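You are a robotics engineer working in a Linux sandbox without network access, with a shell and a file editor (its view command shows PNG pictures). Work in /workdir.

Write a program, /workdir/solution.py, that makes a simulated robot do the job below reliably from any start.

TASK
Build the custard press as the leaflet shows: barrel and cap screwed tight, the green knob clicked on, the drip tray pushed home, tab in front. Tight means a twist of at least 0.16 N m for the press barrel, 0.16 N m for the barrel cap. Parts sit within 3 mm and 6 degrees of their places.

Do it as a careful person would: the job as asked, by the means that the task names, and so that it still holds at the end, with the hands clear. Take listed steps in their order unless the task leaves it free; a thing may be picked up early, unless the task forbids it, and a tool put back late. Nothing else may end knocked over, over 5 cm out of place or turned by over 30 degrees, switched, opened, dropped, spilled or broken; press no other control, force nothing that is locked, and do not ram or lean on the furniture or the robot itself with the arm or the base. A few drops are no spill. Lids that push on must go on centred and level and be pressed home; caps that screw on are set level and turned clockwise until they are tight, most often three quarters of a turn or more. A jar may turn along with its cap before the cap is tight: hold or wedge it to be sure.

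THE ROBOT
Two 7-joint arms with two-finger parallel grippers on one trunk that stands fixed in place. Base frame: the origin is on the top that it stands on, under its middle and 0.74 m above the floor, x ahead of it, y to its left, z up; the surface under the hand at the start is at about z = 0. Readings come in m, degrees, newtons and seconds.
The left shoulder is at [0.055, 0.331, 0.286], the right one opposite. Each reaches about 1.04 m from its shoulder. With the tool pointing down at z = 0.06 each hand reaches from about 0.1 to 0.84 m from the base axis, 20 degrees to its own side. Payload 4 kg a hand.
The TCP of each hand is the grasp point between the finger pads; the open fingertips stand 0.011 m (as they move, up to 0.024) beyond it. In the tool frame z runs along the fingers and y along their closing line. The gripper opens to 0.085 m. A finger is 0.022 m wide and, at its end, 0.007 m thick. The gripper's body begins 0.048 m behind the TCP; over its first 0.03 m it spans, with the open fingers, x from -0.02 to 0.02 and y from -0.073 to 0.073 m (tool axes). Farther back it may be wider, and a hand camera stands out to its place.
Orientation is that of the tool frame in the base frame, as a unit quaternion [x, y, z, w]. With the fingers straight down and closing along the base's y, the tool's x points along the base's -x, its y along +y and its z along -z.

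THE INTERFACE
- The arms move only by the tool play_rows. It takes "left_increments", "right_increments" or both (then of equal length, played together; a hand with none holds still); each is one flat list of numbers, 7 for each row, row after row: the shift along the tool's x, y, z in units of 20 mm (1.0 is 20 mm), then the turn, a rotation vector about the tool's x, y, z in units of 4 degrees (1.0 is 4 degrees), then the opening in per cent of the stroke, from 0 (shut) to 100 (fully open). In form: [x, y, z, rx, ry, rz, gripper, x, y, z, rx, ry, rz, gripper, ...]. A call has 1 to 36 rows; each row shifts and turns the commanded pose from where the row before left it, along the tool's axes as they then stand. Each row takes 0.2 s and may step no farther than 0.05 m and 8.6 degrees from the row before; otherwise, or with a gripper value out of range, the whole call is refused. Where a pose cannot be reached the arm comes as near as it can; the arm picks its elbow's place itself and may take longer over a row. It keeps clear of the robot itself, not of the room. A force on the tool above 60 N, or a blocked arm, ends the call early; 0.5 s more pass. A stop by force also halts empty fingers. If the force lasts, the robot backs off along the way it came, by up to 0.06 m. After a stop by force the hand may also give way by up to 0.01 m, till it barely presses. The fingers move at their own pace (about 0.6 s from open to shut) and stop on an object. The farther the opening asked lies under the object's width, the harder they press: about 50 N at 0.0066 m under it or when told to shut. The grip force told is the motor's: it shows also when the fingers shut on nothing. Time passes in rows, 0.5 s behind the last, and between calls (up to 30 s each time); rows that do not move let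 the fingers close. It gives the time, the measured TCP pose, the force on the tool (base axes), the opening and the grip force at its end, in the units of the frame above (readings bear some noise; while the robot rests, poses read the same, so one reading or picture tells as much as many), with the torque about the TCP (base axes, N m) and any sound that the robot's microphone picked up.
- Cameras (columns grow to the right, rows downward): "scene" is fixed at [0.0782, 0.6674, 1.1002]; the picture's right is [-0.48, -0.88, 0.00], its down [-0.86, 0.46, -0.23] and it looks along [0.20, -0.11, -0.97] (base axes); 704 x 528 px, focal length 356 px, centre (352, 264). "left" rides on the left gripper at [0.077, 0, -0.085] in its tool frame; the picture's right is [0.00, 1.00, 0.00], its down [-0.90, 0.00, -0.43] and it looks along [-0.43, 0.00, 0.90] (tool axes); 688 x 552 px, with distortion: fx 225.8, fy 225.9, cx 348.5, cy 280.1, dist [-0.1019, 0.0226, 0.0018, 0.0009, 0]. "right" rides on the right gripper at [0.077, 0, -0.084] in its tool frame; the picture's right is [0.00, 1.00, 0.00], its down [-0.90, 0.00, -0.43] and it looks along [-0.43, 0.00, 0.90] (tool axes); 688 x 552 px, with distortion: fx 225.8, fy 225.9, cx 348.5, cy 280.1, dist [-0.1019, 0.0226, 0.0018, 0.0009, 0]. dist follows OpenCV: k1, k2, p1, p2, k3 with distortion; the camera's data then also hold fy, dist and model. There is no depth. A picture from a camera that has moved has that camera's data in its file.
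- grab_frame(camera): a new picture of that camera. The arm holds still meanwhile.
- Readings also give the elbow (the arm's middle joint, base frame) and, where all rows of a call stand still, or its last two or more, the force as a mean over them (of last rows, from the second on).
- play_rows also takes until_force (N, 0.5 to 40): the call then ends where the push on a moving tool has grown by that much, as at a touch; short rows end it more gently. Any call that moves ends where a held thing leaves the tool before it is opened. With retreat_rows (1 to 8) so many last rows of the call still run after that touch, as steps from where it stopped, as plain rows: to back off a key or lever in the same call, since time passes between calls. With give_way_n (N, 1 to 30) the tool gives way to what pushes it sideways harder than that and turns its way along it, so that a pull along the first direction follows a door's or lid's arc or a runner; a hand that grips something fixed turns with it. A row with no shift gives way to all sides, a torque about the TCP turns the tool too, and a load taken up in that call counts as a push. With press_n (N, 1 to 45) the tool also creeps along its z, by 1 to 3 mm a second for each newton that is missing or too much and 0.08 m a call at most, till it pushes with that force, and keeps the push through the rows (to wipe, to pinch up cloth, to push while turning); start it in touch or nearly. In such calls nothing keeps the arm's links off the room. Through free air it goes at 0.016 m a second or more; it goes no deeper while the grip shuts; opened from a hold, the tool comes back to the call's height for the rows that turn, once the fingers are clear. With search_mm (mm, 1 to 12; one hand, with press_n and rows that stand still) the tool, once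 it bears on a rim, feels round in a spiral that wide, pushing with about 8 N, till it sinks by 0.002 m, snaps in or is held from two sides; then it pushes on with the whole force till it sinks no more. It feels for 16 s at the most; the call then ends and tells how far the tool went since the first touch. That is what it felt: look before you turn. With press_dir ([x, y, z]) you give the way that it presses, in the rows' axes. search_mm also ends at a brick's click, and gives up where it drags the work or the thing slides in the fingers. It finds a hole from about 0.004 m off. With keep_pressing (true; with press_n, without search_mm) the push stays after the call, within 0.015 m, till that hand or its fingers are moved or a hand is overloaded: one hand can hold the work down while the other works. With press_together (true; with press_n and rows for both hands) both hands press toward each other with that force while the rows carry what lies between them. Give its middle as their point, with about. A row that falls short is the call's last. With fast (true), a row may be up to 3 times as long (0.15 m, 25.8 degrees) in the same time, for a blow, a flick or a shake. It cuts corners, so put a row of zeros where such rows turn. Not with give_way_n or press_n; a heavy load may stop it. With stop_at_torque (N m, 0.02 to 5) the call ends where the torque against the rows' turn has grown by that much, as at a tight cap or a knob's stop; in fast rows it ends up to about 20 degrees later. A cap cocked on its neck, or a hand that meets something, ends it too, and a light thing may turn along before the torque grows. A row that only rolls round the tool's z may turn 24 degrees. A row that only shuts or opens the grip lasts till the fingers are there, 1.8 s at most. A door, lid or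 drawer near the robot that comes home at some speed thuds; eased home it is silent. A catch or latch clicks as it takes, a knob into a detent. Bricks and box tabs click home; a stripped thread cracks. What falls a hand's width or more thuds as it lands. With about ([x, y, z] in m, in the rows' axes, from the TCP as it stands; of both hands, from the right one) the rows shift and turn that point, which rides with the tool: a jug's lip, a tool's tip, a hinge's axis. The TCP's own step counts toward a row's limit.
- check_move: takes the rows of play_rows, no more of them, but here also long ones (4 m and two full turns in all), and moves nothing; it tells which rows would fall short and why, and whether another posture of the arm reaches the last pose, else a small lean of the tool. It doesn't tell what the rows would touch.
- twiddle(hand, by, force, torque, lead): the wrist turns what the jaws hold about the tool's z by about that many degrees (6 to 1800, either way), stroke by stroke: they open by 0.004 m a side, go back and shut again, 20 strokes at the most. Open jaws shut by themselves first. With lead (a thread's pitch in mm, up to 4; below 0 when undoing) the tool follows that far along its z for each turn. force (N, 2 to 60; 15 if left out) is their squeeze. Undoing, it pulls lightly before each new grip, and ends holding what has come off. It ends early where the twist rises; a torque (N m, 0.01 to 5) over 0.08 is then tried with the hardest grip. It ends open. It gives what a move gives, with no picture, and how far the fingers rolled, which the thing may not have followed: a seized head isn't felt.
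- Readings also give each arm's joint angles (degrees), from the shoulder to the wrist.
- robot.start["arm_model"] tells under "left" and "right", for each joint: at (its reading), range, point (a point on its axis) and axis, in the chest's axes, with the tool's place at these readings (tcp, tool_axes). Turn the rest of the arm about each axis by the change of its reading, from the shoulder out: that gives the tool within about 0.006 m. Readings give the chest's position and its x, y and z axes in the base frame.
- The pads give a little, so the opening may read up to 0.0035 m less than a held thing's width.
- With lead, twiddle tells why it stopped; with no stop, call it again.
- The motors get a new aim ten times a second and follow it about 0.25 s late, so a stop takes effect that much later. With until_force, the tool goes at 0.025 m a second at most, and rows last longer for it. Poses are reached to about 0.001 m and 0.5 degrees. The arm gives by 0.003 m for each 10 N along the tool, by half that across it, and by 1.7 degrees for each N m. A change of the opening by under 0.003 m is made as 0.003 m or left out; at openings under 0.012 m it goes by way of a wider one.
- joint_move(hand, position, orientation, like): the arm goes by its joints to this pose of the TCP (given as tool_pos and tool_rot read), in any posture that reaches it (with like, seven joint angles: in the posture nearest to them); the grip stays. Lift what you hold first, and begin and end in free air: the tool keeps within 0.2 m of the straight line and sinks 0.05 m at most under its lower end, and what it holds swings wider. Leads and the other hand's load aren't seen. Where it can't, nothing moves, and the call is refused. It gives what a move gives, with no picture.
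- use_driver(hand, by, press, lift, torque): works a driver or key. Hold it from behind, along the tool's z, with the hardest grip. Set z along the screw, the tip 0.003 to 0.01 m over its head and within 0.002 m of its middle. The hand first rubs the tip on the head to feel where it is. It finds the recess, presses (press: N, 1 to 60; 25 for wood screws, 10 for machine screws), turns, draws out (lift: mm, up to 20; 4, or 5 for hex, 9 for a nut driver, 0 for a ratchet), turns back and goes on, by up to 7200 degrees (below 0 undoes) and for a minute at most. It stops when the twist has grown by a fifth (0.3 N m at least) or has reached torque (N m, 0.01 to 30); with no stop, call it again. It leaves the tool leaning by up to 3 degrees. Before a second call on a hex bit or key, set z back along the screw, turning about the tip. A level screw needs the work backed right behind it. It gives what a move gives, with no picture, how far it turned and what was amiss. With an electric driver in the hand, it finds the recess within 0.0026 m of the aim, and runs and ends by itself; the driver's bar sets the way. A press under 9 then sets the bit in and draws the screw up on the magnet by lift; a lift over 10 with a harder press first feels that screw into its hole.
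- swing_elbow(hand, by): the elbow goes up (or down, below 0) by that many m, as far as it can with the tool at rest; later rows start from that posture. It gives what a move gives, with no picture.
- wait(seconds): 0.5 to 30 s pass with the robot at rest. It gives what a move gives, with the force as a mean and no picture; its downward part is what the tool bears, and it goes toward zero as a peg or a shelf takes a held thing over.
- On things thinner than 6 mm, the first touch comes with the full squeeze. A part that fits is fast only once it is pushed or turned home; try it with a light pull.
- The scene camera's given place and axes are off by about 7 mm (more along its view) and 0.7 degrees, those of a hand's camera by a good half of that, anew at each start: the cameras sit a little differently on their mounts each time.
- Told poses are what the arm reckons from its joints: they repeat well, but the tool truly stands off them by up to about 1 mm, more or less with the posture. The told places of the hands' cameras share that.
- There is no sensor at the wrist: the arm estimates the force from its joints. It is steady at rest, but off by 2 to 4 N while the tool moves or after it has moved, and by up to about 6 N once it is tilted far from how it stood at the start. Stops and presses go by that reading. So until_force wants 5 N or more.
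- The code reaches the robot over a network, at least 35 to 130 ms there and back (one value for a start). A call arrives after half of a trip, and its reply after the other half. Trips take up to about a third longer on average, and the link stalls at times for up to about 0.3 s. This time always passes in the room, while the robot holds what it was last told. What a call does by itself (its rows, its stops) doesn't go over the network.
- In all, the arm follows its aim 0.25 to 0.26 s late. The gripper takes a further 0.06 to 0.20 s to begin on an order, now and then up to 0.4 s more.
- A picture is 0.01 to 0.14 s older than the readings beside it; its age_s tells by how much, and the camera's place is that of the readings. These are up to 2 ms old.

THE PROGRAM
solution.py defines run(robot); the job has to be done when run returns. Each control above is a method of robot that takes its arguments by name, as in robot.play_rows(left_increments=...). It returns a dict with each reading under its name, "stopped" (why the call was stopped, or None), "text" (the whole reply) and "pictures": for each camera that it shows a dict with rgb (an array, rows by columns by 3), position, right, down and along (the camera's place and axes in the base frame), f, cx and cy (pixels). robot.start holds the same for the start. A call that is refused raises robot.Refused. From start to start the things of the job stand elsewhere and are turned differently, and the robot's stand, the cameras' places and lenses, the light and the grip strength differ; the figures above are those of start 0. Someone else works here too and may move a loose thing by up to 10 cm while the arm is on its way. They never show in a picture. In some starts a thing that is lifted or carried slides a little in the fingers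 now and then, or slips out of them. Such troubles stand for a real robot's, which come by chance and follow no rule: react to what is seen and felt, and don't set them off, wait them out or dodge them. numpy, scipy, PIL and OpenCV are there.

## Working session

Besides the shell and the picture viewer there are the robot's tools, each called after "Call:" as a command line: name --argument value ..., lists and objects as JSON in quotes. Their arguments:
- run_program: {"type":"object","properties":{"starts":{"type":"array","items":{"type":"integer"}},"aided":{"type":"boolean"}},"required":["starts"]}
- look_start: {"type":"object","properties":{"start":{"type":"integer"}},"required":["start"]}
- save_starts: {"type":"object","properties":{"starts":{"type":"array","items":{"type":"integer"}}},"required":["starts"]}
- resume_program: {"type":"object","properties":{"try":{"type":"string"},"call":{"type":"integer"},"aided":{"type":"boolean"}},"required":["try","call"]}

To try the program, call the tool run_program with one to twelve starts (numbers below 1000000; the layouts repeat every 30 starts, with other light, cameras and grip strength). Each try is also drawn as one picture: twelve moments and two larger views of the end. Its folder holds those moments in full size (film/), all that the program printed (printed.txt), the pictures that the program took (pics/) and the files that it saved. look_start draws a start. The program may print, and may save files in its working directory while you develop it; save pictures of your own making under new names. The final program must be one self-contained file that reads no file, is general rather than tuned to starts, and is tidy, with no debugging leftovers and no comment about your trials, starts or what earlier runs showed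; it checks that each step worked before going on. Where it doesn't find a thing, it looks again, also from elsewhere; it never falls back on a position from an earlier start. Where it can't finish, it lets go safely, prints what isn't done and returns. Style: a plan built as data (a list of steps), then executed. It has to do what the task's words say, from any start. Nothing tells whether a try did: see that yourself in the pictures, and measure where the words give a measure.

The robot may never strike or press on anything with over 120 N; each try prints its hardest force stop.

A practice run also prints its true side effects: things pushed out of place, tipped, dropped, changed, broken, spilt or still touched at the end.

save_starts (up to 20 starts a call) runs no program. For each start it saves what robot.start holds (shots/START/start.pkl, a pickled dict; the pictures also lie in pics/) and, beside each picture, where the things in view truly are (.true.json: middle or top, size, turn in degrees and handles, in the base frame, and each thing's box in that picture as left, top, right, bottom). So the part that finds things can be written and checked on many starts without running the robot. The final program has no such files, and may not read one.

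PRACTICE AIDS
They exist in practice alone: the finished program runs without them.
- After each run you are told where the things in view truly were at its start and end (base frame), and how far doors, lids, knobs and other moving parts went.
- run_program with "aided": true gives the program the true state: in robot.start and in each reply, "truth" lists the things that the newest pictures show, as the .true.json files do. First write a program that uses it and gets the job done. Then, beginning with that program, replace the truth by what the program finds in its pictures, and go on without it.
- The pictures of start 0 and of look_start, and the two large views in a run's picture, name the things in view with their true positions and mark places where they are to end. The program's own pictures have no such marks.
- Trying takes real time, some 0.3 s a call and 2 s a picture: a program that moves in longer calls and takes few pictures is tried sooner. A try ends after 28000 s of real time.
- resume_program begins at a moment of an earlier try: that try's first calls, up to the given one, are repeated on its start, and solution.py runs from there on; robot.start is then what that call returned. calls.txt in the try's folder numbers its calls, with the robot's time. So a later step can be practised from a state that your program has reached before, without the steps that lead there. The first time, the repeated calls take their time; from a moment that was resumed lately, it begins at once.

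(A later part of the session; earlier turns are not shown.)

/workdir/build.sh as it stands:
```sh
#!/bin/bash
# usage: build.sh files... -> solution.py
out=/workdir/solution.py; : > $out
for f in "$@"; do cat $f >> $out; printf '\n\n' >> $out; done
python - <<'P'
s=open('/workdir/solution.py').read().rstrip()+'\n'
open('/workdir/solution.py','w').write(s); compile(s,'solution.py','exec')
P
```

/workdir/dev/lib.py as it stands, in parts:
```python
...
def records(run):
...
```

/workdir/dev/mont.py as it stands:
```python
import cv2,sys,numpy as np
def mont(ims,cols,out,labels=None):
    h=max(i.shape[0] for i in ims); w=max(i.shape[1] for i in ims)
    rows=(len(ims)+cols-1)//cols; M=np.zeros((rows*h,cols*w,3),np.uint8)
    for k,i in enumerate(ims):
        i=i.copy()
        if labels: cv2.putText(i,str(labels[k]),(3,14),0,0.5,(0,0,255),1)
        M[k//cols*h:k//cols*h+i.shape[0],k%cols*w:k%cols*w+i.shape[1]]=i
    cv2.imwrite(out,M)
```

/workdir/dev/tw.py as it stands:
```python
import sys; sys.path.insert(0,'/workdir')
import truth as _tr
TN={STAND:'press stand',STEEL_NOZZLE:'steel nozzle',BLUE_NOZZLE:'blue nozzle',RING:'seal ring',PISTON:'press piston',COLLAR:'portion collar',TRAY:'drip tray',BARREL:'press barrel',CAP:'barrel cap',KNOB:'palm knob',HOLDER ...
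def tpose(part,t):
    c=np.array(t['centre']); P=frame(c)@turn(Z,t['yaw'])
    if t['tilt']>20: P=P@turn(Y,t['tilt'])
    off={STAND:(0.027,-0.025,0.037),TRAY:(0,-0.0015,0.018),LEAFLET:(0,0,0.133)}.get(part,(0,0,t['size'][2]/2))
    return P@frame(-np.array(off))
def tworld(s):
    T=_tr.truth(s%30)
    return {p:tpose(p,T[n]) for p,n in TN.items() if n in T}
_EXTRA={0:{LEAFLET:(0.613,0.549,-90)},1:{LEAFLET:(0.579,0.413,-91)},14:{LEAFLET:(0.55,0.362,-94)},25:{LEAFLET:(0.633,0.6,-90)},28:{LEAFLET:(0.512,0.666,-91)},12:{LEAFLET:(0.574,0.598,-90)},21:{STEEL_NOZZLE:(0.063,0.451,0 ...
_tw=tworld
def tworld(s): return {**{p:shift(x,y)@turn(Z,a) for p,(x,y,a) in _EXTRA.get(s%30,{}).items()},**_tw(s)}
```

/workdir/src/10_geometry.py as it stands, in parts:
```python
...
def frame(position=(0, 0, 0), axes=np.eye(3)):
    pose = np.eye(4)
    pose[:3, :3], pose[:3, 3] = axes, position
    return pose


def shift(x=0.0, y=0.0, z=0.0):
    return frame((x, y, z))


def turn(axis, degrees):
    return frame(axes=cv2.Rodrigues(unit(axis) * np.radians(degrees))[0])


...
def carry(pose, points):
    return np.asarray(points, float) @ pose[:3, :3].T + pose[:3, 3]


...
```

Call:
run_program --starts '[95,101,100,102,103,105,107,113,114,117,96,90]' --aided true

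```text
start 95: the program ran to its end; ended at 1053 s after 588 calls; force stops 0; side effects: none; picture: runs/038_start95/film.png
truly, at the start (base frame, m): press stand middle [0.406, 0.182, 0.037], turned -40.0 degrees; steel nozzle middle [0.281, 0.38, 0.018], turned 15.0 degrees; blue nozzle middle [0.213, 0.288, 0.018], turned -16.0 degrees; seal ring middle [0.4, 0.482, 0.046], turned 73.0 degrees; press piston middle [0.064, 0.21, 0.062], turned -44.0 degrees; portion collar middle [0.276, 0.111, 0.01], turned -143.0 degrees; drip tray middle [0.194, 0.141, 0.018], turned -139.0 degrees; press barrel middle [0.241, 0.059, 0.048], turned 43.0 degrees; barrel cap middle [0.568, 0.248, 0.009], turned 18.0 degrees; palm knob middle [0.512, 0.394, 0.016], turned 165.0 degrees; nozzle holder middle [0.4, 0.482, 0.023], turned -107.0 degrees; custard press leaflet middle [0.634, 0.073, 0.133], turned -131.0 degrees; fried spring roll middle [0.591, 0.668, 0.012], turned -51.0 degrees; small cracker sandwich middle [0.672, 0.587, 0.011], turned -130.0 degrees; custard pot middle [0.739, 0.52, 0.015], turned -135.0 degrees
truly, at the end (base frame, m): press stand middle [0.405, 0.182, 0.037], turned -41.0 degrees; blue nozzle middle [0.467, 0.162, 0.059], turned -55.0 degrees; press piston middle [0.402, 0.218, 0.15], turned -84.0 degrees; portion collar middle [0.402, 0.219, 0.18], turned 177.0 degrees; drip tray middle [0.396, 0.214, 0.03], turned -41.0 degrees; press barrel middle [0.401, 0.218, 0.114], turned 74.0 degrees; barrel cap middle [0.401, 0.218, 0.161], turned -25.0 degrees; palm knob middle [0.402, 0.218, 0.214], turned 124.0 degrees; brown egg middle [-0.072, -0.233, 0.036], turned 45.0 degrees; brown egg middle [-0.12, -0.281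, 0.036], turned 45.0 degrees; brown egg middle [-0.12, -0.185, 0.036], turned 45.0 degrees; brown egg middle [-0.168, -0.233, 0.036], turned 45.0 degrees; egg holder middle [-0.12, -0.233, 0.011], turned -135.0 degrees; long sleeve middle [-0.06, -0.138, 0.03], turned 45.0 degrees; lifting knob middle [0.0, -0.17, 0.018], turned 45.0 degrees; short sleeve middle [-0.016, -0.093, 0.015], turned 45.0 degrees
The custard press is built.

start 101: the program ran to its end; ended at 1140 s after 618 calls; force stops 0; side effects: none; picture: runs/038_start101/film.png
truly, at the start (base frame, m): press stand middle [0.405, 0.139, 0.037], turned 8.0 degrees; steel nozzle middle [0.462, 0.56, 0.018], turned 98.0 degrees; blue nozzle middle [0.361, 0.595, 0.018], turned 57.0 degrees; seal ring middle [0.2, 0.405, 0.046], turned 102.0 degrees; press piston middle [0.321, -0.047, 0.062], turned 56.0 degrees; portion collar middle [0.332, 0.288, 0.01], turned 33.0 degrees; drip tray middle [0.134, 0.152, 0.018], turned -122.0 degrees; press barrel middle [0.193, 0.03, 0.048], turned 82.0 degrees; barrel cap middle [0.442, 0.401, 0.009], turned 121.0 degrees; palm knob middle [0.365, 0.503, 0.016], turned -90.0 degrees; custard press leaflet middle [0.625, 0.295, 0.133], turned -90.0 degrees; custard pot middle [0.355, 0.79, 0.015], turned -90.0 degrees; short sleeve middle [0.255, -0.177, 0.015], turned 90.0 degrees; lifting knob middle [0.32, -0.22, 0.018], turned 90.0 degrees; long sleeve middle [0.255, -0.24, 0.03], turned 90.0 degrees; small cracker sandwich middle [0.26, 0.79, 0.011], turned -85.0 degrees
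truly, at the end (base frame, m): press stand middle [0.405, 0.139, 0.037], turned 6.0 degrees; blue nozzle middle [0.461, 0.169, 0.059], turned -6.0 degrees; press piston middle [0.376, 0.161, 0.15], turned 62.0 degrees; portion collar middle [0.376, 0.161, 0.18], turned 38.0 degrees; drip tray middle [0.376, 0.155, 0.03], turned 6.0 degrees; press barrel middle [0.375, 0.161, 0.114], turned 118.0 degrees; barrel cap middle [0.375, 0.161, 0.161], turned -61.0 degrees; palm knob middle [0.376, 0.161, 0.214], turned -85.0 degrees; nozzle holder middle [0.2, 0.405, 0.023], turned -78.0 degrees
truly, parts that move: pink snack box right inner wall turns from 90 (shut) to 0 (open) degrees: 0 at the start, 0 to 0 on the way, 0 at the end; pink snack box right wall top turns from 90 (shut) to 0 (open) degrees: 0 at the start, 0 to 0 on the way, 0 at the end; pink snack box right lid wing turns from 90 (shut) to 0 (open) degrees: 0 at the start, 0 to 0 on the way, 0 at the end; pink snack box right back ear turns from 90 (shut) to 0 (open) degrees: 0 at the start, 0 to 0 on the way, 0 at the end
The custard press is built.

start 100: the program ran to its end; ended at 1758 s after 958 calls; force stops 0; side effects: none; picture: runs/038_start100/film.png
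truly, at the start (base frame, m): press stand middle [0.365, 0.186, 0.037], turned 144.0 degrees; steel nozzle middle [0.316, 0.517, 0.018], turned -58.0 degrees; blue nozzle middle [0.66, 0.374, 0.018], turned -109.0 degrees; seal ring middle [0.436, 0.448, 0.046], turned 67.0 degrees; press piston middle [0.286, 0.329, 0.062], turned -53.0 degrees; portion collar middle [0.223, -0.056, 0.01], turned -70.0 degrees; drip tray middle [0.133, 0.226, 0.018], turned -113.0 degrees; press barrel middle [0.192, 0.07, 0.048], turned 59.0 degrees; barrel cap middle [0.564, 0.216, 0.009], turned 45.0 degrees; palm knob middle [0.509, 0.324, 0.016], turned 39.0 degrees; custard press leaflet middle [0.511, -0.072, 0.133], turned -138.0 degrees; nozzle holder middle [0.436, 0.448, 0.023], turned -113.0 degrees; fried spring roll middle [0.59, 0.668, 0.012], turned -51.0 degrees; small cracker sandwich middle [0.672, 0.587, 0.011], turned -130.0 degrees; pink snack box right inner wall middle [0.708, 0.706, 0.001], turned to 0.0 degrees (shut 90.0, open 0.0); custard pot middle [0.739, 0.52, 0.015], turned -135.0 degrees
truly, at the end (base frame, m): press stand middle [0.365, 0.186, 0.037], turned 144.0 degrees; blue nozzle middle [0.302, 0.201, 0.059], turned -135.0 degrees; press piston middle [0.372, 0.149, 0.15], turned 94.0 degrees; portion collar middle [0.372, 0.15, 0.18], turned 80.0 degrees; drip tray middle [0.376, 0.155, 0.03], turned 144.0 degrees; press barrel middle [0.372, 0.15, 0.114], turned 136.0 degrees; barrel cap middle [0.372, 0.15, 0.161], turned -41.0 degrees; palm knob middle [0.372, 0.149, 0.214], turned -77.0 degrees; brown egg middle [-0.072, -0.233, 0.036], turned 45.0 degrees; brown egg middle [-0.12, -0.281, 0.036], turned 45.0 degrees; brown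 egg middle [-0.12, -0.185, 0.036], turned 45.0 degrees; brown egg middle [-0.168, -0.233, 0.036], turned 45.0 degrees; egg holder middle [-0.12, -0.233, 0.011], turned -135.0 degrees; long sleeve middle [-0.06, -0.138, 0.03], turned 45.0 degrees; lifting knob middle [0.0, -0.17, 0.018], turned 45.0 degrees; short sleeve middle [-0.016, -0.093, 0.015], turned 45.0 degrees
truly, parts that move: pink snack box right inner wall turns from 90 (shut) to 0 (open) degrees: 0 at the start, 0 to 0 on the way, 0 at the end
Trouble: stopped in row 5 (left hand): the held thing left the tool; the commanded pose is now the measured one.
Trouble: stopped (left hand): the held thing left the tool; the commanded pose is now the measured one.
Trouble: stopped in row 2 (left hand): the held thing left the tool; the commanded pose is now the measured one.
The custard press is built.

start 102: the program ran to its end; ended at 1427 s after 744 calls; force stops 0; side effects: none; picture: runs/038_start102/film.png
truly, at the start (base frame, m): press stand middle [0.231, 0.592, 0.037], turned -180.0 degrees; steel nozzle middle [0.114, 0.798, 0.018], turned -127.0 degrees; blue nozzle middle [0.423, 0.784, 0.018], turned -44.0 degrees; seal ring middle [0.213, 0.855, 0.046], turned 90.0 degrees; press piston middle [0.457, 0.285, 0.062], turned 89.0 degrees; portion collar middle [0.144, 0.453, 0.01], turned 119.0 degrees; drip tray middle [0.326, 0.444, 0.018], turned -95.0 degrees; press barrel middle [0.325, 0.32, 0.048], turned 85.0 degrees; barrel cap middle [0.336, 0.735, 0.009], turned 82.0 degrees; palm knob middle [0.428, 0.862, 0.016], turned 89.0 degrees; lifting knob middle [0.32, 0.08, 0.018], turned 90.0 degrees; brown egg middle [0.314, -0.016, 0.036], turned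 90.0 degrees; long sleeve middle [0.255, 0.06, 0.03], turned 90.0 degrees; brown egg middle [0.314, -0.084, 0.036], turned 90.0 degrees; short sleeve middle [0.255, 0.123, 0.015], turned 90.0 degrees; brown egg middle [0.246, -0.016, 0.036], turned 90.0 degrees
truly, at the end (base frame, m): press stand middle [0.231, 0.592, 0.037], turned -180.0 degrees; blue nozzle middle [0.172, 0.567, 0.059], turned -43.0 degrees; press piston middle [0.259, 0.567, 0.15], turned -31.0 degrees; portion collar middle [0.258, 0.567, 0.18], turned 40.0 degrees; drip tray middle [0.258, 0.574, 0.03], turned -180.0 degrees; press barrel middle [0.258, 0.567, 0.114], turned -94.0 degrees; barrel cap middle [0.258, 0.567, 0.161], turned -28.0 degrees; palm knob middle [0.259, 0.567, 0.214], turned 147.0 degrees; long sleeve middle [0.255, 0.06, 0.03], turned 90.0 degrees; short sleeve middle [0.255, 0.123, 0.015], turned 90.0 degrees; lifting knob middle [0.32, 0.08, 0.018], turned 90.0 degrees; brown egg middle [0.246, -0.016, 0.036], turned 90.0 degrees; brown egg middle [0.314, -0.016, 0.036], turned 90.0 degrees; egg holder middle [0.28, -0.05, 0.011], turned -90.0 degrees; brown egg middle [0.246, -0.084, 0.036], turned 90.0 degrees; brown egg middle [0.314, -0.084, 0.036], turned 90.0 degrees
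truly, parts that move: pink snack box right inner wall turns from 90 (shut) to 0 (open) degrees: 0 at the start, 0 to 0 on the way, 0 at the end; pink snack box right wall top turns from 90 (shut) to 0 (open) degrees: 0 at the start, 0 to 0 on the way, 0 at the end
Trouble: the drip tray is not between the fingers.
The custard press is built.

start 103: the program ran to its end; ended at 1267 s after 713 calls; force stops 0; side effects: none; picture: runs/038_start103/film.png
truly, at the start (base frame, m): press stand middle [0.368, 0.185, 0.037], turned -129.0 degrees; steel nozzle middle [0.365, 0.491, 0.018], turned 32.0 degrees; blue nozzle middle [0.249, 0.332, 0.018], turned -56.0 degrees; seal ring middle [0.472, 0.433, 0.046], turned 48.0 degrees; press piston middle [0.196, 0.242, 0.062], turned 156.0 degrees; portion collar middle [0.145, -0.058, 0.01], turned 76.0 degrees; drip tray middle [0.271, 0.026, 0.018], turned -138.0 degrees; press barrel middle [0.157, 0.067, 0.048], turned 60.0 degrees; barrel cap middle [0.543, 0.229, 0.009], turned 113.0 degrees; palm knob middle [0.612, 0.371, 0.016], turned 29.0 degrees; custard press leaflet middle [0.564, -0.006, 0.133], turned -141.0 degrees; fried spring roll middle [0.591, 0.668, 0.012], turned -51.0 degrees; nozzle holder middle [0.472, 0.433, 0.023], turned -132.0 degrees; small cracker sandwich middle [0.672, 0.587, 0.011], turned -130.0 degrees; pink snack box right inner wall middle [0.709, 0.705, 0.001], turned to 0.0 degrees (shut 90.0, open 0.0); pink snack box right wall top middle [0.731, 0.728, 0.001], turned to 0.0 degrees (shut 90.0, open 0.0)
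truly, at the end (base frame, m): press stand middle [0.368, 0.185, 0.037], turned -129.0 degrees; blue nozzle middle [0.351, 0.124, 0.059], turned -125.0 degrees; press piston middle [0.405, 0.191, 0.15], turned 70.0 degrees; portion collar middle [0.405, 0.191, 0.18], turned -45.0 degrees; drip tray middle [0.399, 0.194, 0.03], turned -129.0 degrees; press barrel middle [0.405, 0.191, 0.114], turned 86.0 degrees; barrel cap middle [0.405, 0.191, 0.161], turned -97.0 degrees; palm knob middle [0.405, 0.191, 0.214], turned -100.0 degrees; brown egg middle [-0.072, -0.233, 0.036], turned 45.0 degrees; brown egg middle [-0.12, -0.281, 0.036], turned 45.0 degrees; brown egg middle [-0.12, -0.185, 0.036], turned 45.0 degrees; brown egg middle [-0.168, -0.233, 0.036], turned 45.0 degrees; egg holder middle [-0.12, -0.233, 0.011], turned -135.0 degrees; long sleeve middle [-0.06, -0.138, 0.03], turned 45.0 degrees; lifting knob middle [0.0, -0.17, 0.018], turned 45.0 degrees; short sleeve middle [-0.016, -0.093, 0.015], turned 45.0 degrees
truly, parts that move: pink snack box right inner wall turns from 90 (shut) to 0 (open) degrees: 0 at the start, 0 to 0 on the way, 0 at the end; pink snack box right wall top turns from 90 (shut) to 0 (open) degrees: 0 at the start, 0 to 0 on the way, 0 at the end
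Trouble: stopped in row 5 (left hand): the held thing left the tool; the commanded pose is now the measured one.
Trouble: stopped in row 5 (left hand): the held thing left the tool; the commanded pose is now the measured one.
Trouble: the steel nozzle is not between the fingers.
The custard press is built.

start 105: the program ran to its end; ended at 1294 s after 722 calls; force stops 0; side effects: none; picture: runs/038_start105/film.png
truly, at the start (base frame, m): press stand middle [0.369, 0.201, 0.037], turned 132.0 degrees; steel nozzle middle [0.548, 0.254, 0.018], turned 168.0 degrees; blue nozzle middle [0.289, 0.34, 0.018], turned -178.0 degrees; seal ring middle [0.456, 0.453, 0.046], turned 43.0 degrees; press piston middle [0.167, -0.099, 0.062], turned 159.0 degrees; portion collar middle [0.151, 0.191, 0.01], turned -140.0 degrees; drip tray middle [0.249, 0.058, 0.018], turned -142.0 degrees; press barrel middle [0.184, 0.127, 0.048], turned 47.0 degrees; barrel cap middle [0.475, 0.333, 0.009], turned 24.0 degrees; palm knob middle [0.577, 0.353, 0.016], turned 10.0 degrees; custard press leaflet middle [0.548, -0.025, 0.133], turned -136.0 degrees; nozzle holder middle [0.456, 0.453, 0.023], turned -137.0 degrees; fried spring roll middle [0.591, 0.668, 0.012], turned -51.0 degrees
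truly, at the end (base frame, m): press stand middle [0.369, 0.2, 0.037], turned 132.0 degrees; blue nozzle middle [0.312, 0.228, 0.059], turned 173.0 degrees; press piston middle [0.368, 0.164, 0.15], turned 57.0 degrees; portion collar middle [0.369, 0.164, 0.18], turned 130.0 degrees; drip tray middle [0.374, 0.167, 0.03], turned 132.0 degrees; press barrel middle [0.368, 0.164, 0.114], turned -10.0 degrees; barrel cap middle [0.368, 0.164, 0.161], turned 155.0 degrees; palm knob middle [0.368, 0.164, 0.214], turned -122.0 degrees; brown egg middle [-0.072, -0.233, 0.036], turned 45.0 degrees; brown egg middle [-0.12, -0.281, 0.036], turned 45.0 degrees; brown egg middle [-0.12, -0.185, 0.036], turned 45.0 degrees; brown egg middle [-0.168, -0.233, 0.036], turned 45.0 degrees; egg holder middle [-0.12, -0.233, 0.011], turned -135.0 degrees; long sleeve middle [-0.06, -0.138, 0.03], turned 45.0 degrees; lifting knob middle [0.0, -0.17, 0.018], turned 45.0 degrees; short sleeve middle [-0.016, -0.093, 0.015], turned 45.0 degrees
truly, parts that move: pink snack box right inner wall turns from 90 (shut) to 0 (open) degrees: 0 at the start, 0 to 0 on the way, 0 at the end
The custard press is built.

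start 107: the program ran to its end; ended at 1492 s after 817 calls; force stops 0; side effects: none; picture: runs/038_start107/film.png
truly, at the start (base frame, m): press stand middle [0.33, 0.224, 0.037], turned -147.0 degrees; steel nozzle middle [0.321, 0.489, 0.018], turned -91.0 degrees; blue nozzle middle [0.479, 0.141, 0.018], turned -85.0 degrees; seal ring middle [0.475, 0.428, 0.046], turned 36.0 degrees; press piston middle [0.138, 0.041, 0.062], turned -135.0 degrees; portion collar middle [0.405, 0.077, 0.01], turned -18.0 degrees; drip tray middle [0.171, 0.149, 0.018], turned -147.0 degrees; press barrel middle [0.183, -0.034, 0.048], turned 51.0 degrees; barrel cap middle [0.501, 0.299, 0.009], turned 59.0 degrees; palm knob middle [0.595, 0.374, 0.016], turned -106.0 degrees; fried spring roll middle [0.591, 0.668, 0.012], turned -51.0 degrees; custard press leaflet middle [0.548, -0.019, 0.133], turned -140.0 degrees; nozzle holder middle [0.475, 0.428, 0.023], turned -144.0 degrees; small cracker sandwich middle [0.672, 0.587, 0.011], turned -130.0 degrees; pink snack box right inner wall middle [0.709, 0.705, 0.001], turned to 0.0 degrees (shut 90.0, open 0.0); custard pot middle [0.739, 0.52, 0.015], turned -135.0 degrees
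truly, at the end (base frame, m): press stand middle [0.33, 0.224, 0.037], turned -147.0 degrees; blue nozzle middle [0.294, 0.172, 0.059], turned 138.0 degrees; press piston middle [0.367, 0.218, 0.15], turned -102.0 degrees; portion collar middle [0.366, 0.218, 0.18], turned -46.0 degrees; drip tray middle [0.363, 0.224, 0.03], turned -147.0 degrees; press barrel middle [0.366, 0.218, 0.114], turned 85.0 degrees; barrel cap middle [0.366, 0.218, 0.161], turned -93.0 degrees; palm knob middle [0.367, 0.218, 0.214], turned 106.0 degrees; brown egg middle [-0.072, -0.233, 0.036], turned 45.0 degrees; brown egg middle [-0.12, -0.281, 0.036], turned 45.0 degrees; brown egg middle [-0.12, -0.185, 0.036], turned 45.0 degrees; brown egg middle [-0.168, -0.233, 0.036], turned 45.0 degrees; egg holder middle [-0.12, -0.233, 0.011], turned -135.0 degrees; long sleeve middle [-0.06, -0.138, 0.03], turned 45.0 degrees; lifting knob middle [0.0, -0.17, 0.018], turned 45.0 degrees; short sleeve middle [-0.016, -0.093, 0.015], turned 45.0 degrees
truly, parts that move: pink snack box right inner wall turns from 90 (shut) to 0 (open) degrees: 0 at the start, 0 to 0 on the way, 0 at the end
Trouble: stopped (left hand): the held thing left the tool; the commanded pose is now the measured one.
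Trouble: the barrel cap is no longer where it was.
Trouble: stopped in row 6 (left hand): the held thing left the tool; the commanded pose is now the measured one.
The custard press is built.

start 113: the program ran to its end; ended at 1510 s after 815 calls; force stops 0; side effects: none; picture: runs/038_start113/film.png
truly, at the start (base frame, m): press stand middle [0.439, 0.132, 0.037], turned -139.0 degrees; steel nozzle middle [0.253, 0.363, 0.018], turned -116.0 degrees; blue nozzle middle [0.368, 0.264, 0.018], turned 79.0 degrees; seal ring middle [0.46, 0.41, 0.046], turned 45.0 degrees; press piston middle [0.211, 0.224, 0.062], turned 14.0 degrees; portion collar middle [0.147, 0.253, 0.01], turned 123.0 degrees; drip tray middle [0.26, 0.095, 0.018], turned -140.0 degrees; press barrel middle [0.062, 0.118, 0.028], turned 29.0 degrees; barrel cap middle [0.551, 0.292, 0.009], turned 40.0 degrees; palm knob middle [0.583, 0.382, 0.016], turned -51.0 degrees; fried spring roll middle [0.59, 0.668, 0.012], turned -51.0 degrees; custard press leaflet middle [0.615, 0.026, 0.133], turned -134.0 degrees; nozzle holder middle [0.46, 0.41, 0.023], turned -135.0 degrees; small cracker sandwich middle [0.672, 0.587, 0.011], turned -130.0 degrees; custard pot middle [0.739, 0.52, 0.015], turned -135.0 degrees; pink snack box right inner wall middle [0.708, 0.706, 0.001], turned to 0.0 degrees (shut 90.0, open 0.0)
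truly, at the end (base frame, m): press stand middle [0.439, 0.132, 0.037], turned -139.0 degrees; blue nozzle middle [0.411, 0.075, 0.059], turned 2.0 degrees; press piston middle [0.476, 0.131, 0.15], turned -105.0 degrees; portion collar middle [0.476, 0.131, 0.18], turned 23.0 degrees; drip tray middle [0.471, 0.135, 0.03], turned -139.0 degrees; press barrel middle [0.476, 0.131, 0.114], turned -128.0 degrees; barrel cap middle [0.476, 0.131, 0.161], turned -38.0 degrees; palm knob middle [0.476, 0.131, 0.214], turned 72.0 degrees; brown egg middle [-0.072, -0.233, 0.036], turned 45.0 degrees; brown egg middle [-0.12, -0.281, 0.036], turned 45.0 degrees; brown egg middle [-0.12, -0.185, 0.036], turned 45.0 degrees; brown egg middle [-0.168, -0.233, 0.036], turned 45.0 degrees; egg holder middle [-0.12, -0.233, 0.011], turned -135.0 degrees; long sleeve middle [-0.06, -0.138, 0.03], turned 45.0 degrees; lifting knob middle [0.0, -0.17, 0.018], turned 45.0 degrees; short sleeve middle [-0.016, -0.093, 0.015], turned 45.0 degrees
truly, parts that move: pink snack box right inner wall turns from 90 (shut) to 0 (open) degrees: 0 at the start, 0 to 0 on the way, 0 at the end
Trouble: the blue nozzle is not between the fingers.
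The custard press is built.

start 114: the program ran to its end; ended at 1504 s after 799 calls; force stops 0; side effects: none; picture: runs/038_start114/film.png
truly, at the start (base frame, m): press stand middle [0.343, 0.206, 0.037], turned -138.0 degrees; steel nozzle middle [0.322, 0.424, 0.018], turned 71.0 degrees; blue nozzle middle [0.406, 0.066, 0.018], turned -38.0 degrees; seal ring middle [0.448, 0.419, 0.046], turned 49.0 degrees; press piston middle [0.156, 0.008, 0.062], turned 4.0 degrees; portion collar middle [0.24, -0.064, 0.01], turned 146.0 degrees; drip tray middle [0.238, 0.088, 0.018], turned -126.0 degrees; press barrel middle [0.082, 0.186, 0.048], turned 11.0 degrees; barrel cap middle [0.522, 0.242, 0.009], turned 1.0 degrees; palm knob middle [0.646, 0.318, 0.016], turned -135.0 degrees; nozzle holder middle [0.448, 0.419, 0.023], turned -131.0 degrees; custard press leaflet middle [0.644, 0.062, 0.133], turned -136.0 degrees
truly, at the end (base frame, m): press stand middle [0.343, 0.207, 0.037], turned -140.0 degrees; blue nozzle middle [0.314, 0.149, 0.059], turned -156.0 degrees; press piston middle [0.38, 0.206, 0.15], turned -106.0 degrees; portion collar middle [0.38, 0.206, 0.18], turned 112.0 degrees; drip tray middle [0.375, 0.21, 0.03], turned -140.0 degrees; press barrel middle [0.38, 0.205, 0.114], turned -57.0 degrees; barrel cap middle [0.38, 0.205, 0.161], turned -34.0 degrees; palm knob middle [0.38, 0.206, 0.214], turned 115.0 degrees; brown egg middle [-0.072, -0.233, 0.036], turned 45.0 degrees; brown egg middle [-0.12, -0.281, 0.036], turned 45.0 degrees; brown egg middle [-0.12, -0.185, 0.036], turned 45.0 degrees; brown egg middle [-0.168, -0.233, 0.036], turned 45.0 degrees; egg holder middle [-0.12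, -0.233, 0.011], turned -135.0 degrees; long sleeve middle [-0.06, -0.138, 0.03], turned 45.0 degrees; lifting knob middle [0.0, -0.17, 0.018], turned 45.0 degrees; short sleeve middle [-0.016, -0.093, 0.015], turned 45.0 degrees
Trouble: stopped (left hand): the held thing left the tool; the commanded pose is now the measured one.
Trouble: stopped in row 5 (left hand): the held thing left the tool; the commanded pose is now the measured one.
Trouble: stopped (left hand): the held thing left the tool; the commanded pose is now the measured one.
The custard press is built.

start 117: the program ran to its end; ended at 1438 s after 731 calls; force stops 0; side effects: none; picture: runs/038_start117/film.png
truly, at the start (base frame, m): press stand middle [0.336, 0.217, 0.037], turned -134.0 degrees; steel nozzle middle [0.399, 0.54, 0.016], turned 9.0 degrees; blue nozzle middle [0.458, 0.147, 0.018], turned -132.0 degrees; seal ring middle [0.317, 0.457, 0.046], turned 14.0 degrees; press piston middle [0.415, 0.063, 0.062], turned -13.0 degrees; portion collar middle [0.155, 0.043, 0.01], turned -98.0 degrees; drip tray middle [0.196, 0.3, 0.018], turned -160.0 degrees; press barrel middle [0.078, 0.078, 0.048], turned 56.0 degrees; barrel cap middle [0.525, 0.263, 0.009], turned 55.0 degrees; palm knob middle [0.482, 0.426, 0.016], turned 54.0 degrees; custard press leaflet middle [0.541, -0.053, 0.133], turned -135.0 degrees; nozzle holder middle [0.316, 0.457, 0.023], turned -166.0 degrees; fried spring roll middle [0.591, 0.668, 0.012], turned -51.0 degrees; small cracker sandwich middle [0.672, 0.587, 0.011], turned -130.0 degrees; custard pot middle [0.739, 0.52, 0.015], turned -135.0 degrees
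truly, at the end (base frame, m): press stand middle [0.336, 0.217, 0.037], turned -134.0 degrees; blue nozzle middle [0.313, 0.157, 0.059], turned -6.0 degrees; press piston middle [0.373, 0.218, 0.15], turned -118.0 degrees; portion collar middle [0.373, 0.219, 0.18], turned -84.0 degrees; drip tray middle [0.369, 0.224, 0.03], turned -134.0 degrees; press barrel middle [0.373, 0.219, 0.114], turned 142.0 degrees; barrel cap middle [0.373, 0.219, 0.161], turned -50.0 degrees; palm knob middle [0.373, 0.218, 0.214], turned -141.0 degrees; brown egg middle [-0.072, -0.233, 0.036], turned 45.0 degrees; brown egg middle [-0.12, -0.281, 0.036], turned 45.0 degrees; brown egg middle [-0.12, -0.185, 0.036], turned 45.0 degrees; brown egg middle [-0.168, -0.233, 0.036], turned 45.0 degrees; egg holder middle [-0.12, -0.233, 0.011], turned -135.0 degrees; long sleeve middle [-0.06, -0.138, 0.03], turned 45.0 degrees; lifting knob middle [0.0, -0.17, 0.018], turned 45.0 degrees; short sleeve middle [-0.016, -0.093, 0.015], turned 45.0 degrees
The custard press is built.

start 96: the program ran to its end; ended at 1342 s after 746 calls; force stops 0; side effects: none; picture: runs/038_start96/film.png
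truly, at the start (base frame, m): press stand middle [0.279, 0.306, 0.037], turned 140.0 degrees; steel nozzle middle [0.623, 0.34, 0.018], turned -38.0 degrees; blue nozzle middle [0.365, 0.452, 0.018], turned -135.0 degrees; seal ring middle [0.46, 0.41, 0.046], turned 45.0 degrees; press piston middle [0.475, 0.124, 0.062], turned 175.0 degrees; portion collar middle [0.414, 0.196, 0.01], turned -167.0 degrees; drip tray middle [0.171, 0.151, 0.018], turned -116.0 degrees; press barrel middle [0.202, 0.034, 0.048], turned 36.0 degrees; barrel cap middle [0.487, 0.302, 0.009], turned -139.0 degrees; palm knob middle [0.551, 0.214, 0.016], turned -151.0 degrees; nozzle holder middle [0.46, 0.41, 0.023], turned -135.0 degrees; custard press leaflet middle [0.596, 0.007, 0.133], turned -131.0 degrees; fried spring roll middle [0.59, 0.668, 0.012], turned -51.0 degrees; small cracker sandwich middle [0.672, 0.587, 0.011], turned -130.0 degrees; custard pot middle [0.739, 0.52, 0.015], turned -135.0 degrees
truly, at the end (base frame, m): press stand middle [0.279, 0.306, 0.037], turned 139.0 degrees; blue nozzle middle [0.219, 0.325, 0.059], turned -137.0 degrees; press piston middle [0.284, 0.269, 0.15], turned 84.0 degrees; portion collar middle [0.284, 0.269, 0.18], turned -167.0 degrees; drip tray middle [0.288, 0.275, 0.03], turned 141.0 degrees; press barrel middle [0.284, 0.269, 0.114], turned 35.0 degrees; barrel cap middle [0.284, 0.269, 0.161], turned 9.0 degrees; palm knob middle [0.284, 0.269, 0.214], turned 109.0 degrees; brown egg middle [-0.072, -0.233, 0.036], turned 45.0 degrees; brown egg middle [-0.12, -0.281, 0.036], turned 45.0 degrees; brown egg middle [-0.12, -0.185, 0.036], turned 45.0 degrees; brown egg middle [-0.168, -0.233, 0.036], turned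 45.0 degrees; egg holder middle [-0.12, -0.233, 0.011], turned -135.0 degrees; long sleeve middle [-0.06, -0.138, 0.03], turned 45.0 degrees; lifting knob middle [0.0, -0.17, 0.018], turned 45.0 degrees; short sleeve middle [-0.016, -0.093, 0.015], turned 45.0 degrees
truly, parts that move: pink snack box right inner wall turns from 90 (shut) to 0 (open) degrees: 0 at the start, 0 to 0 on the way, 0 at the end
The custard press is built.

start 90: the program ran to its end; ended at 1562 s after 808 calls; force stops 0; side effects: none; picture: runs/038_start90/film.png
truly, at the start (base frame, m): press stand middle [0.395, 0.535, 0.037], turned -104.0 degrees; steel nozzle middle [0.162, 0.883, 0.018], turned 28.0 degrees; blue nozzle middle [0.085, 0.781, 0.018], turned 164.0 degrees; seal ring middle [0.235, 0.815, 0.046], turned 90.0 degrees; press piston middle [0.275, 0.342, 0.062], turned 84.0 degrees; portion collar middle [0.26, 0.427, 0.01], turned -109.0 degrees; drip tray middle [0.201, 0.604, 0.018], turned 114.0 degrees; press barrel middle [0.171, 0.352, 0.028], turned 68.0 degrees; barrel cap middle [0.435, 0.705, 0.009], turned 97.0 degrees; palm knob middle [0.4, 0.841, 0.016], turned 64.0 degrees; nozzle holder middle [0.235, 0.815, 0.023], turned -90.0 degrees; brown egg middle [0.314, -0.016, 0.036], turned 90.0 degrees; brown egg middle [0.314, -0.084, 0.036], turned 90.0 degrees; lifting knob middle [0.32, 0.08, 0.018], turned 90.0 degrees; brown egg middle [0.246, -0.016, 0.036], turned 90.0 degrees; long sleeve middle [0.255, 0.06, 0.03], turned 90.0 degrees
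truly, at the end (base frame, m): press stand middle [0.394, 0.536, 0.037], turned -107.0 degrees; blue nozzle middle [0.401, 0.472, 0.059], turned 139.0 degrees; press piston middle [0.427, 0.555, 0.15], turned 27.0 degrees; portion collar middle [0.427, 0.555, 0.18], turned 154.0 degrees; drip tray middle [0.42, 0.557, 0.03], turned -107.0 degrees; press barrel middle [0.426, 0.554, 0.114], turned 173.0 degrees; barrel cap middle [0.426, 0.554, 0.161], turned 4.0 degrees; palm knob middle [0.427, 0.555, 0.214], turned 62.0 degrees; long sleeve middle [0.255, 0.06, 0.03], turned 90.0 degrees; short sleeve middle [0.255, 0.123, 0.015], turned 90.0 degrees; lifting knob middle [0.32, 0.08, 0.018], turned 90.0 degrees; brown egg middle [0.246, -0.016, 0.036], turned 90.0 degrees; brown egg middle [0.314, -0.016, 0.036], turned 90.0 degrees; egg holder middle [0.28, -0.05, 0.011], turned -90.0 degrees; brown egg middle [0.246, -0.084, 0.036], turned 90.0 degrees; brown egg middle [0.314, -0.084, 0.036], turned 90.0 degrees
truly, parts that move: pink snack box right inner wall turns from 90 (shut) to 0 (open) degrees: 0 at the start, 0 to 0 on the way, 0 at the end
The custard press is built.
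```

```bash
cd /workdir; cp -r src dev/src_ctx10_a; ls runs/038_start96; cat > dev/e1.py <<'E'
exec(open('/workdir/dev/lib.py').read())
for run in sys.argv[1:]:
    R=records(run); last={}
    for r in R[-14:]:
        t=r['truth'] or []; t=t.get('things',[]) if isinstance(t,dict) else t
        d={x['name']:x for x in t}
        if 'press stand' not in d: continue
        s=d['press stand']; key=[k for k in s if 'turn' in k or 'yaw' in k][0]
        S=frame(np.array(s['centre'])*[1,1,0])@turn(Z,s[key])@shift(-0.027,0.025)
        for n,x in d.items(): last[n]=(carry(inv(S),x['centre'])*1000,x['tilt'],(x[key]-s[key]+180)%360-180)
    print(run[4:],' '.join('%s %s t%d%s'%(n.split()[-1][:4],np.round(last[n][0]).astype(int),last[n][1],' y%d'%last[n][2] if 'tray' in n else '') for n in ('drip tray','blue nozzle','press barrel','barrel cap','portion collar','palm knob') if n in last))
E
ls runs | grep -E "^03[78]" | grep -v -E "037_start(95|101)" | xargs -n 6 -P 4 python dev/e1.py; grep -h -E "leant|blocked|fell short|REFUSED" runs/038*/log.txt | cut -c1-200
```

```text
calls.txt
film
film.png
joints.txt
log.txt
pics
printed.txt
solution.py
views.pkl
start117 tray [-1 -6 30] t0 y0 nozz [86  0 59] t0 barr [  0   0 114] t0 cap [  0   0 161] t0 coll [  0   0 180] t0 knob [  1   1 214] t0
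start90 tray [-1 -6 30] t0 y0 nozz [86  0 59] t0 barr [  0   0 114] t0 cap [  0   0 161] t0 coll [ -1   1 180] t0 knob [ -1   1 214] t0
start95 tray [-1 -7 30] t0 y0 nozz [87  1 59] t0 barr [  0   0 114] t0 cap [  0   0 161] t0 coll [  0   1 180] t0 knob [  1   0 214] t0
start96 tray [ 0 -8 30] t0 y2 nozz [85  0 59] t0 barr [ -1   0 114] t0 cap [ -1   0 161] t0 coll [ -1   0 180] t0 knob [ -1   0 214] t0
[127 p27 221s c48]   !! REFUSED joint_move it found no way there; nothing moved [  8.   27.7   5.2 121.4  25.5  33.6 -93. ]
[129 p27 223s c48]   !! REFUSED joint_move it found no way there; nothing moved [  5.1  13.5   1.2 110.9  19.1  57.1 -82.5]
[131 p27 224s c48]   !! REFUSED joint_move it found no way there; nothing moved [  4.5   7.6   0.5  98.3  16.8  74.9 -76.5]
[655 p136 1188s c130]    !! REFUSED joint_move it found no way there; nothing moved [-88.5  46.1  -5.  127.5 -72.9  54.1 147. ]
[608 p128 1099s c172]    !! REFUSED joint_move it found no way there; nothing moved [  4.   19.9  -0.7  96.7 -17.6  82.  -40.9]
[610 p128 1100s c172]    !! REFUSED joint_move it found no way there; nothing moved [  4.   19.9  -0.7  96.7 -17.6  82.  -40.9]
[451 p93 674s c88]    !! REFUSED joint_move it found no way there; nothing moved [ -6.   52.3 -53.  129.9 -69.9  25.8 -97.7]
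[453 p93 674s c88]    !! REFUSED joint_move it found no way there; nothing moved [ -6.1  52.2 -53.3 129.9 -70.1  25.7 -97.7]Traceback (most recent call last):
  File "/workdir/dev/e1.py", line 10, in <module>
    for n,x in d.items(): last[n]=(carry(inv(S),x['centre'])*1000,x['tilt'],(x[key]-s[key]+180)%360-180)
                                                                  ~^^^^^^^^
KeyError: 'tilt'
Traceback (most recent call last):
  File "/workdir/dev/e1.py", line 10, in <module>
    for n,x in d.items(): last[n]=(carry(inv(S),x['centre'])*1000,x['tilt'],(x[key]-s[key]+180)%360-180)
                                                                  ~^^^^^^^^
KeyError: 'tilt'
Traceback (most recent call last):
  File "/workdir/dev/e1.py", line 10, in <module>
    for n,x in d.items(): last[n]=(carry(inv(S),x['centre'])*1000,x['tilt'],(x[key]-s[key]+180)%360-180)
                                                                  ~^^^^^^^^
KeyError: 'tilt'
```

```bash
cd /workdir && ./build.sh src/[1-8]0*.py && wc -l solution.py && python -c "import ast;ast.parse(open('solution.py').read())" && grep -n "truth\|open(\|pickle\|trace" solution.py | head
```

```text
1848 solution.py
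1190:        self.load = self.traced = self.first_held = self.origin = None
1472:        self.traced = copy.copy(part)
1473:        self.traced.shape = Tracing(part.shape, pose, view)
1475:            self.traced.colour = "any"
1496:        sighting = follow_in_hand(self.traced, [self.first_held, held], view, self.planner.solids())
```

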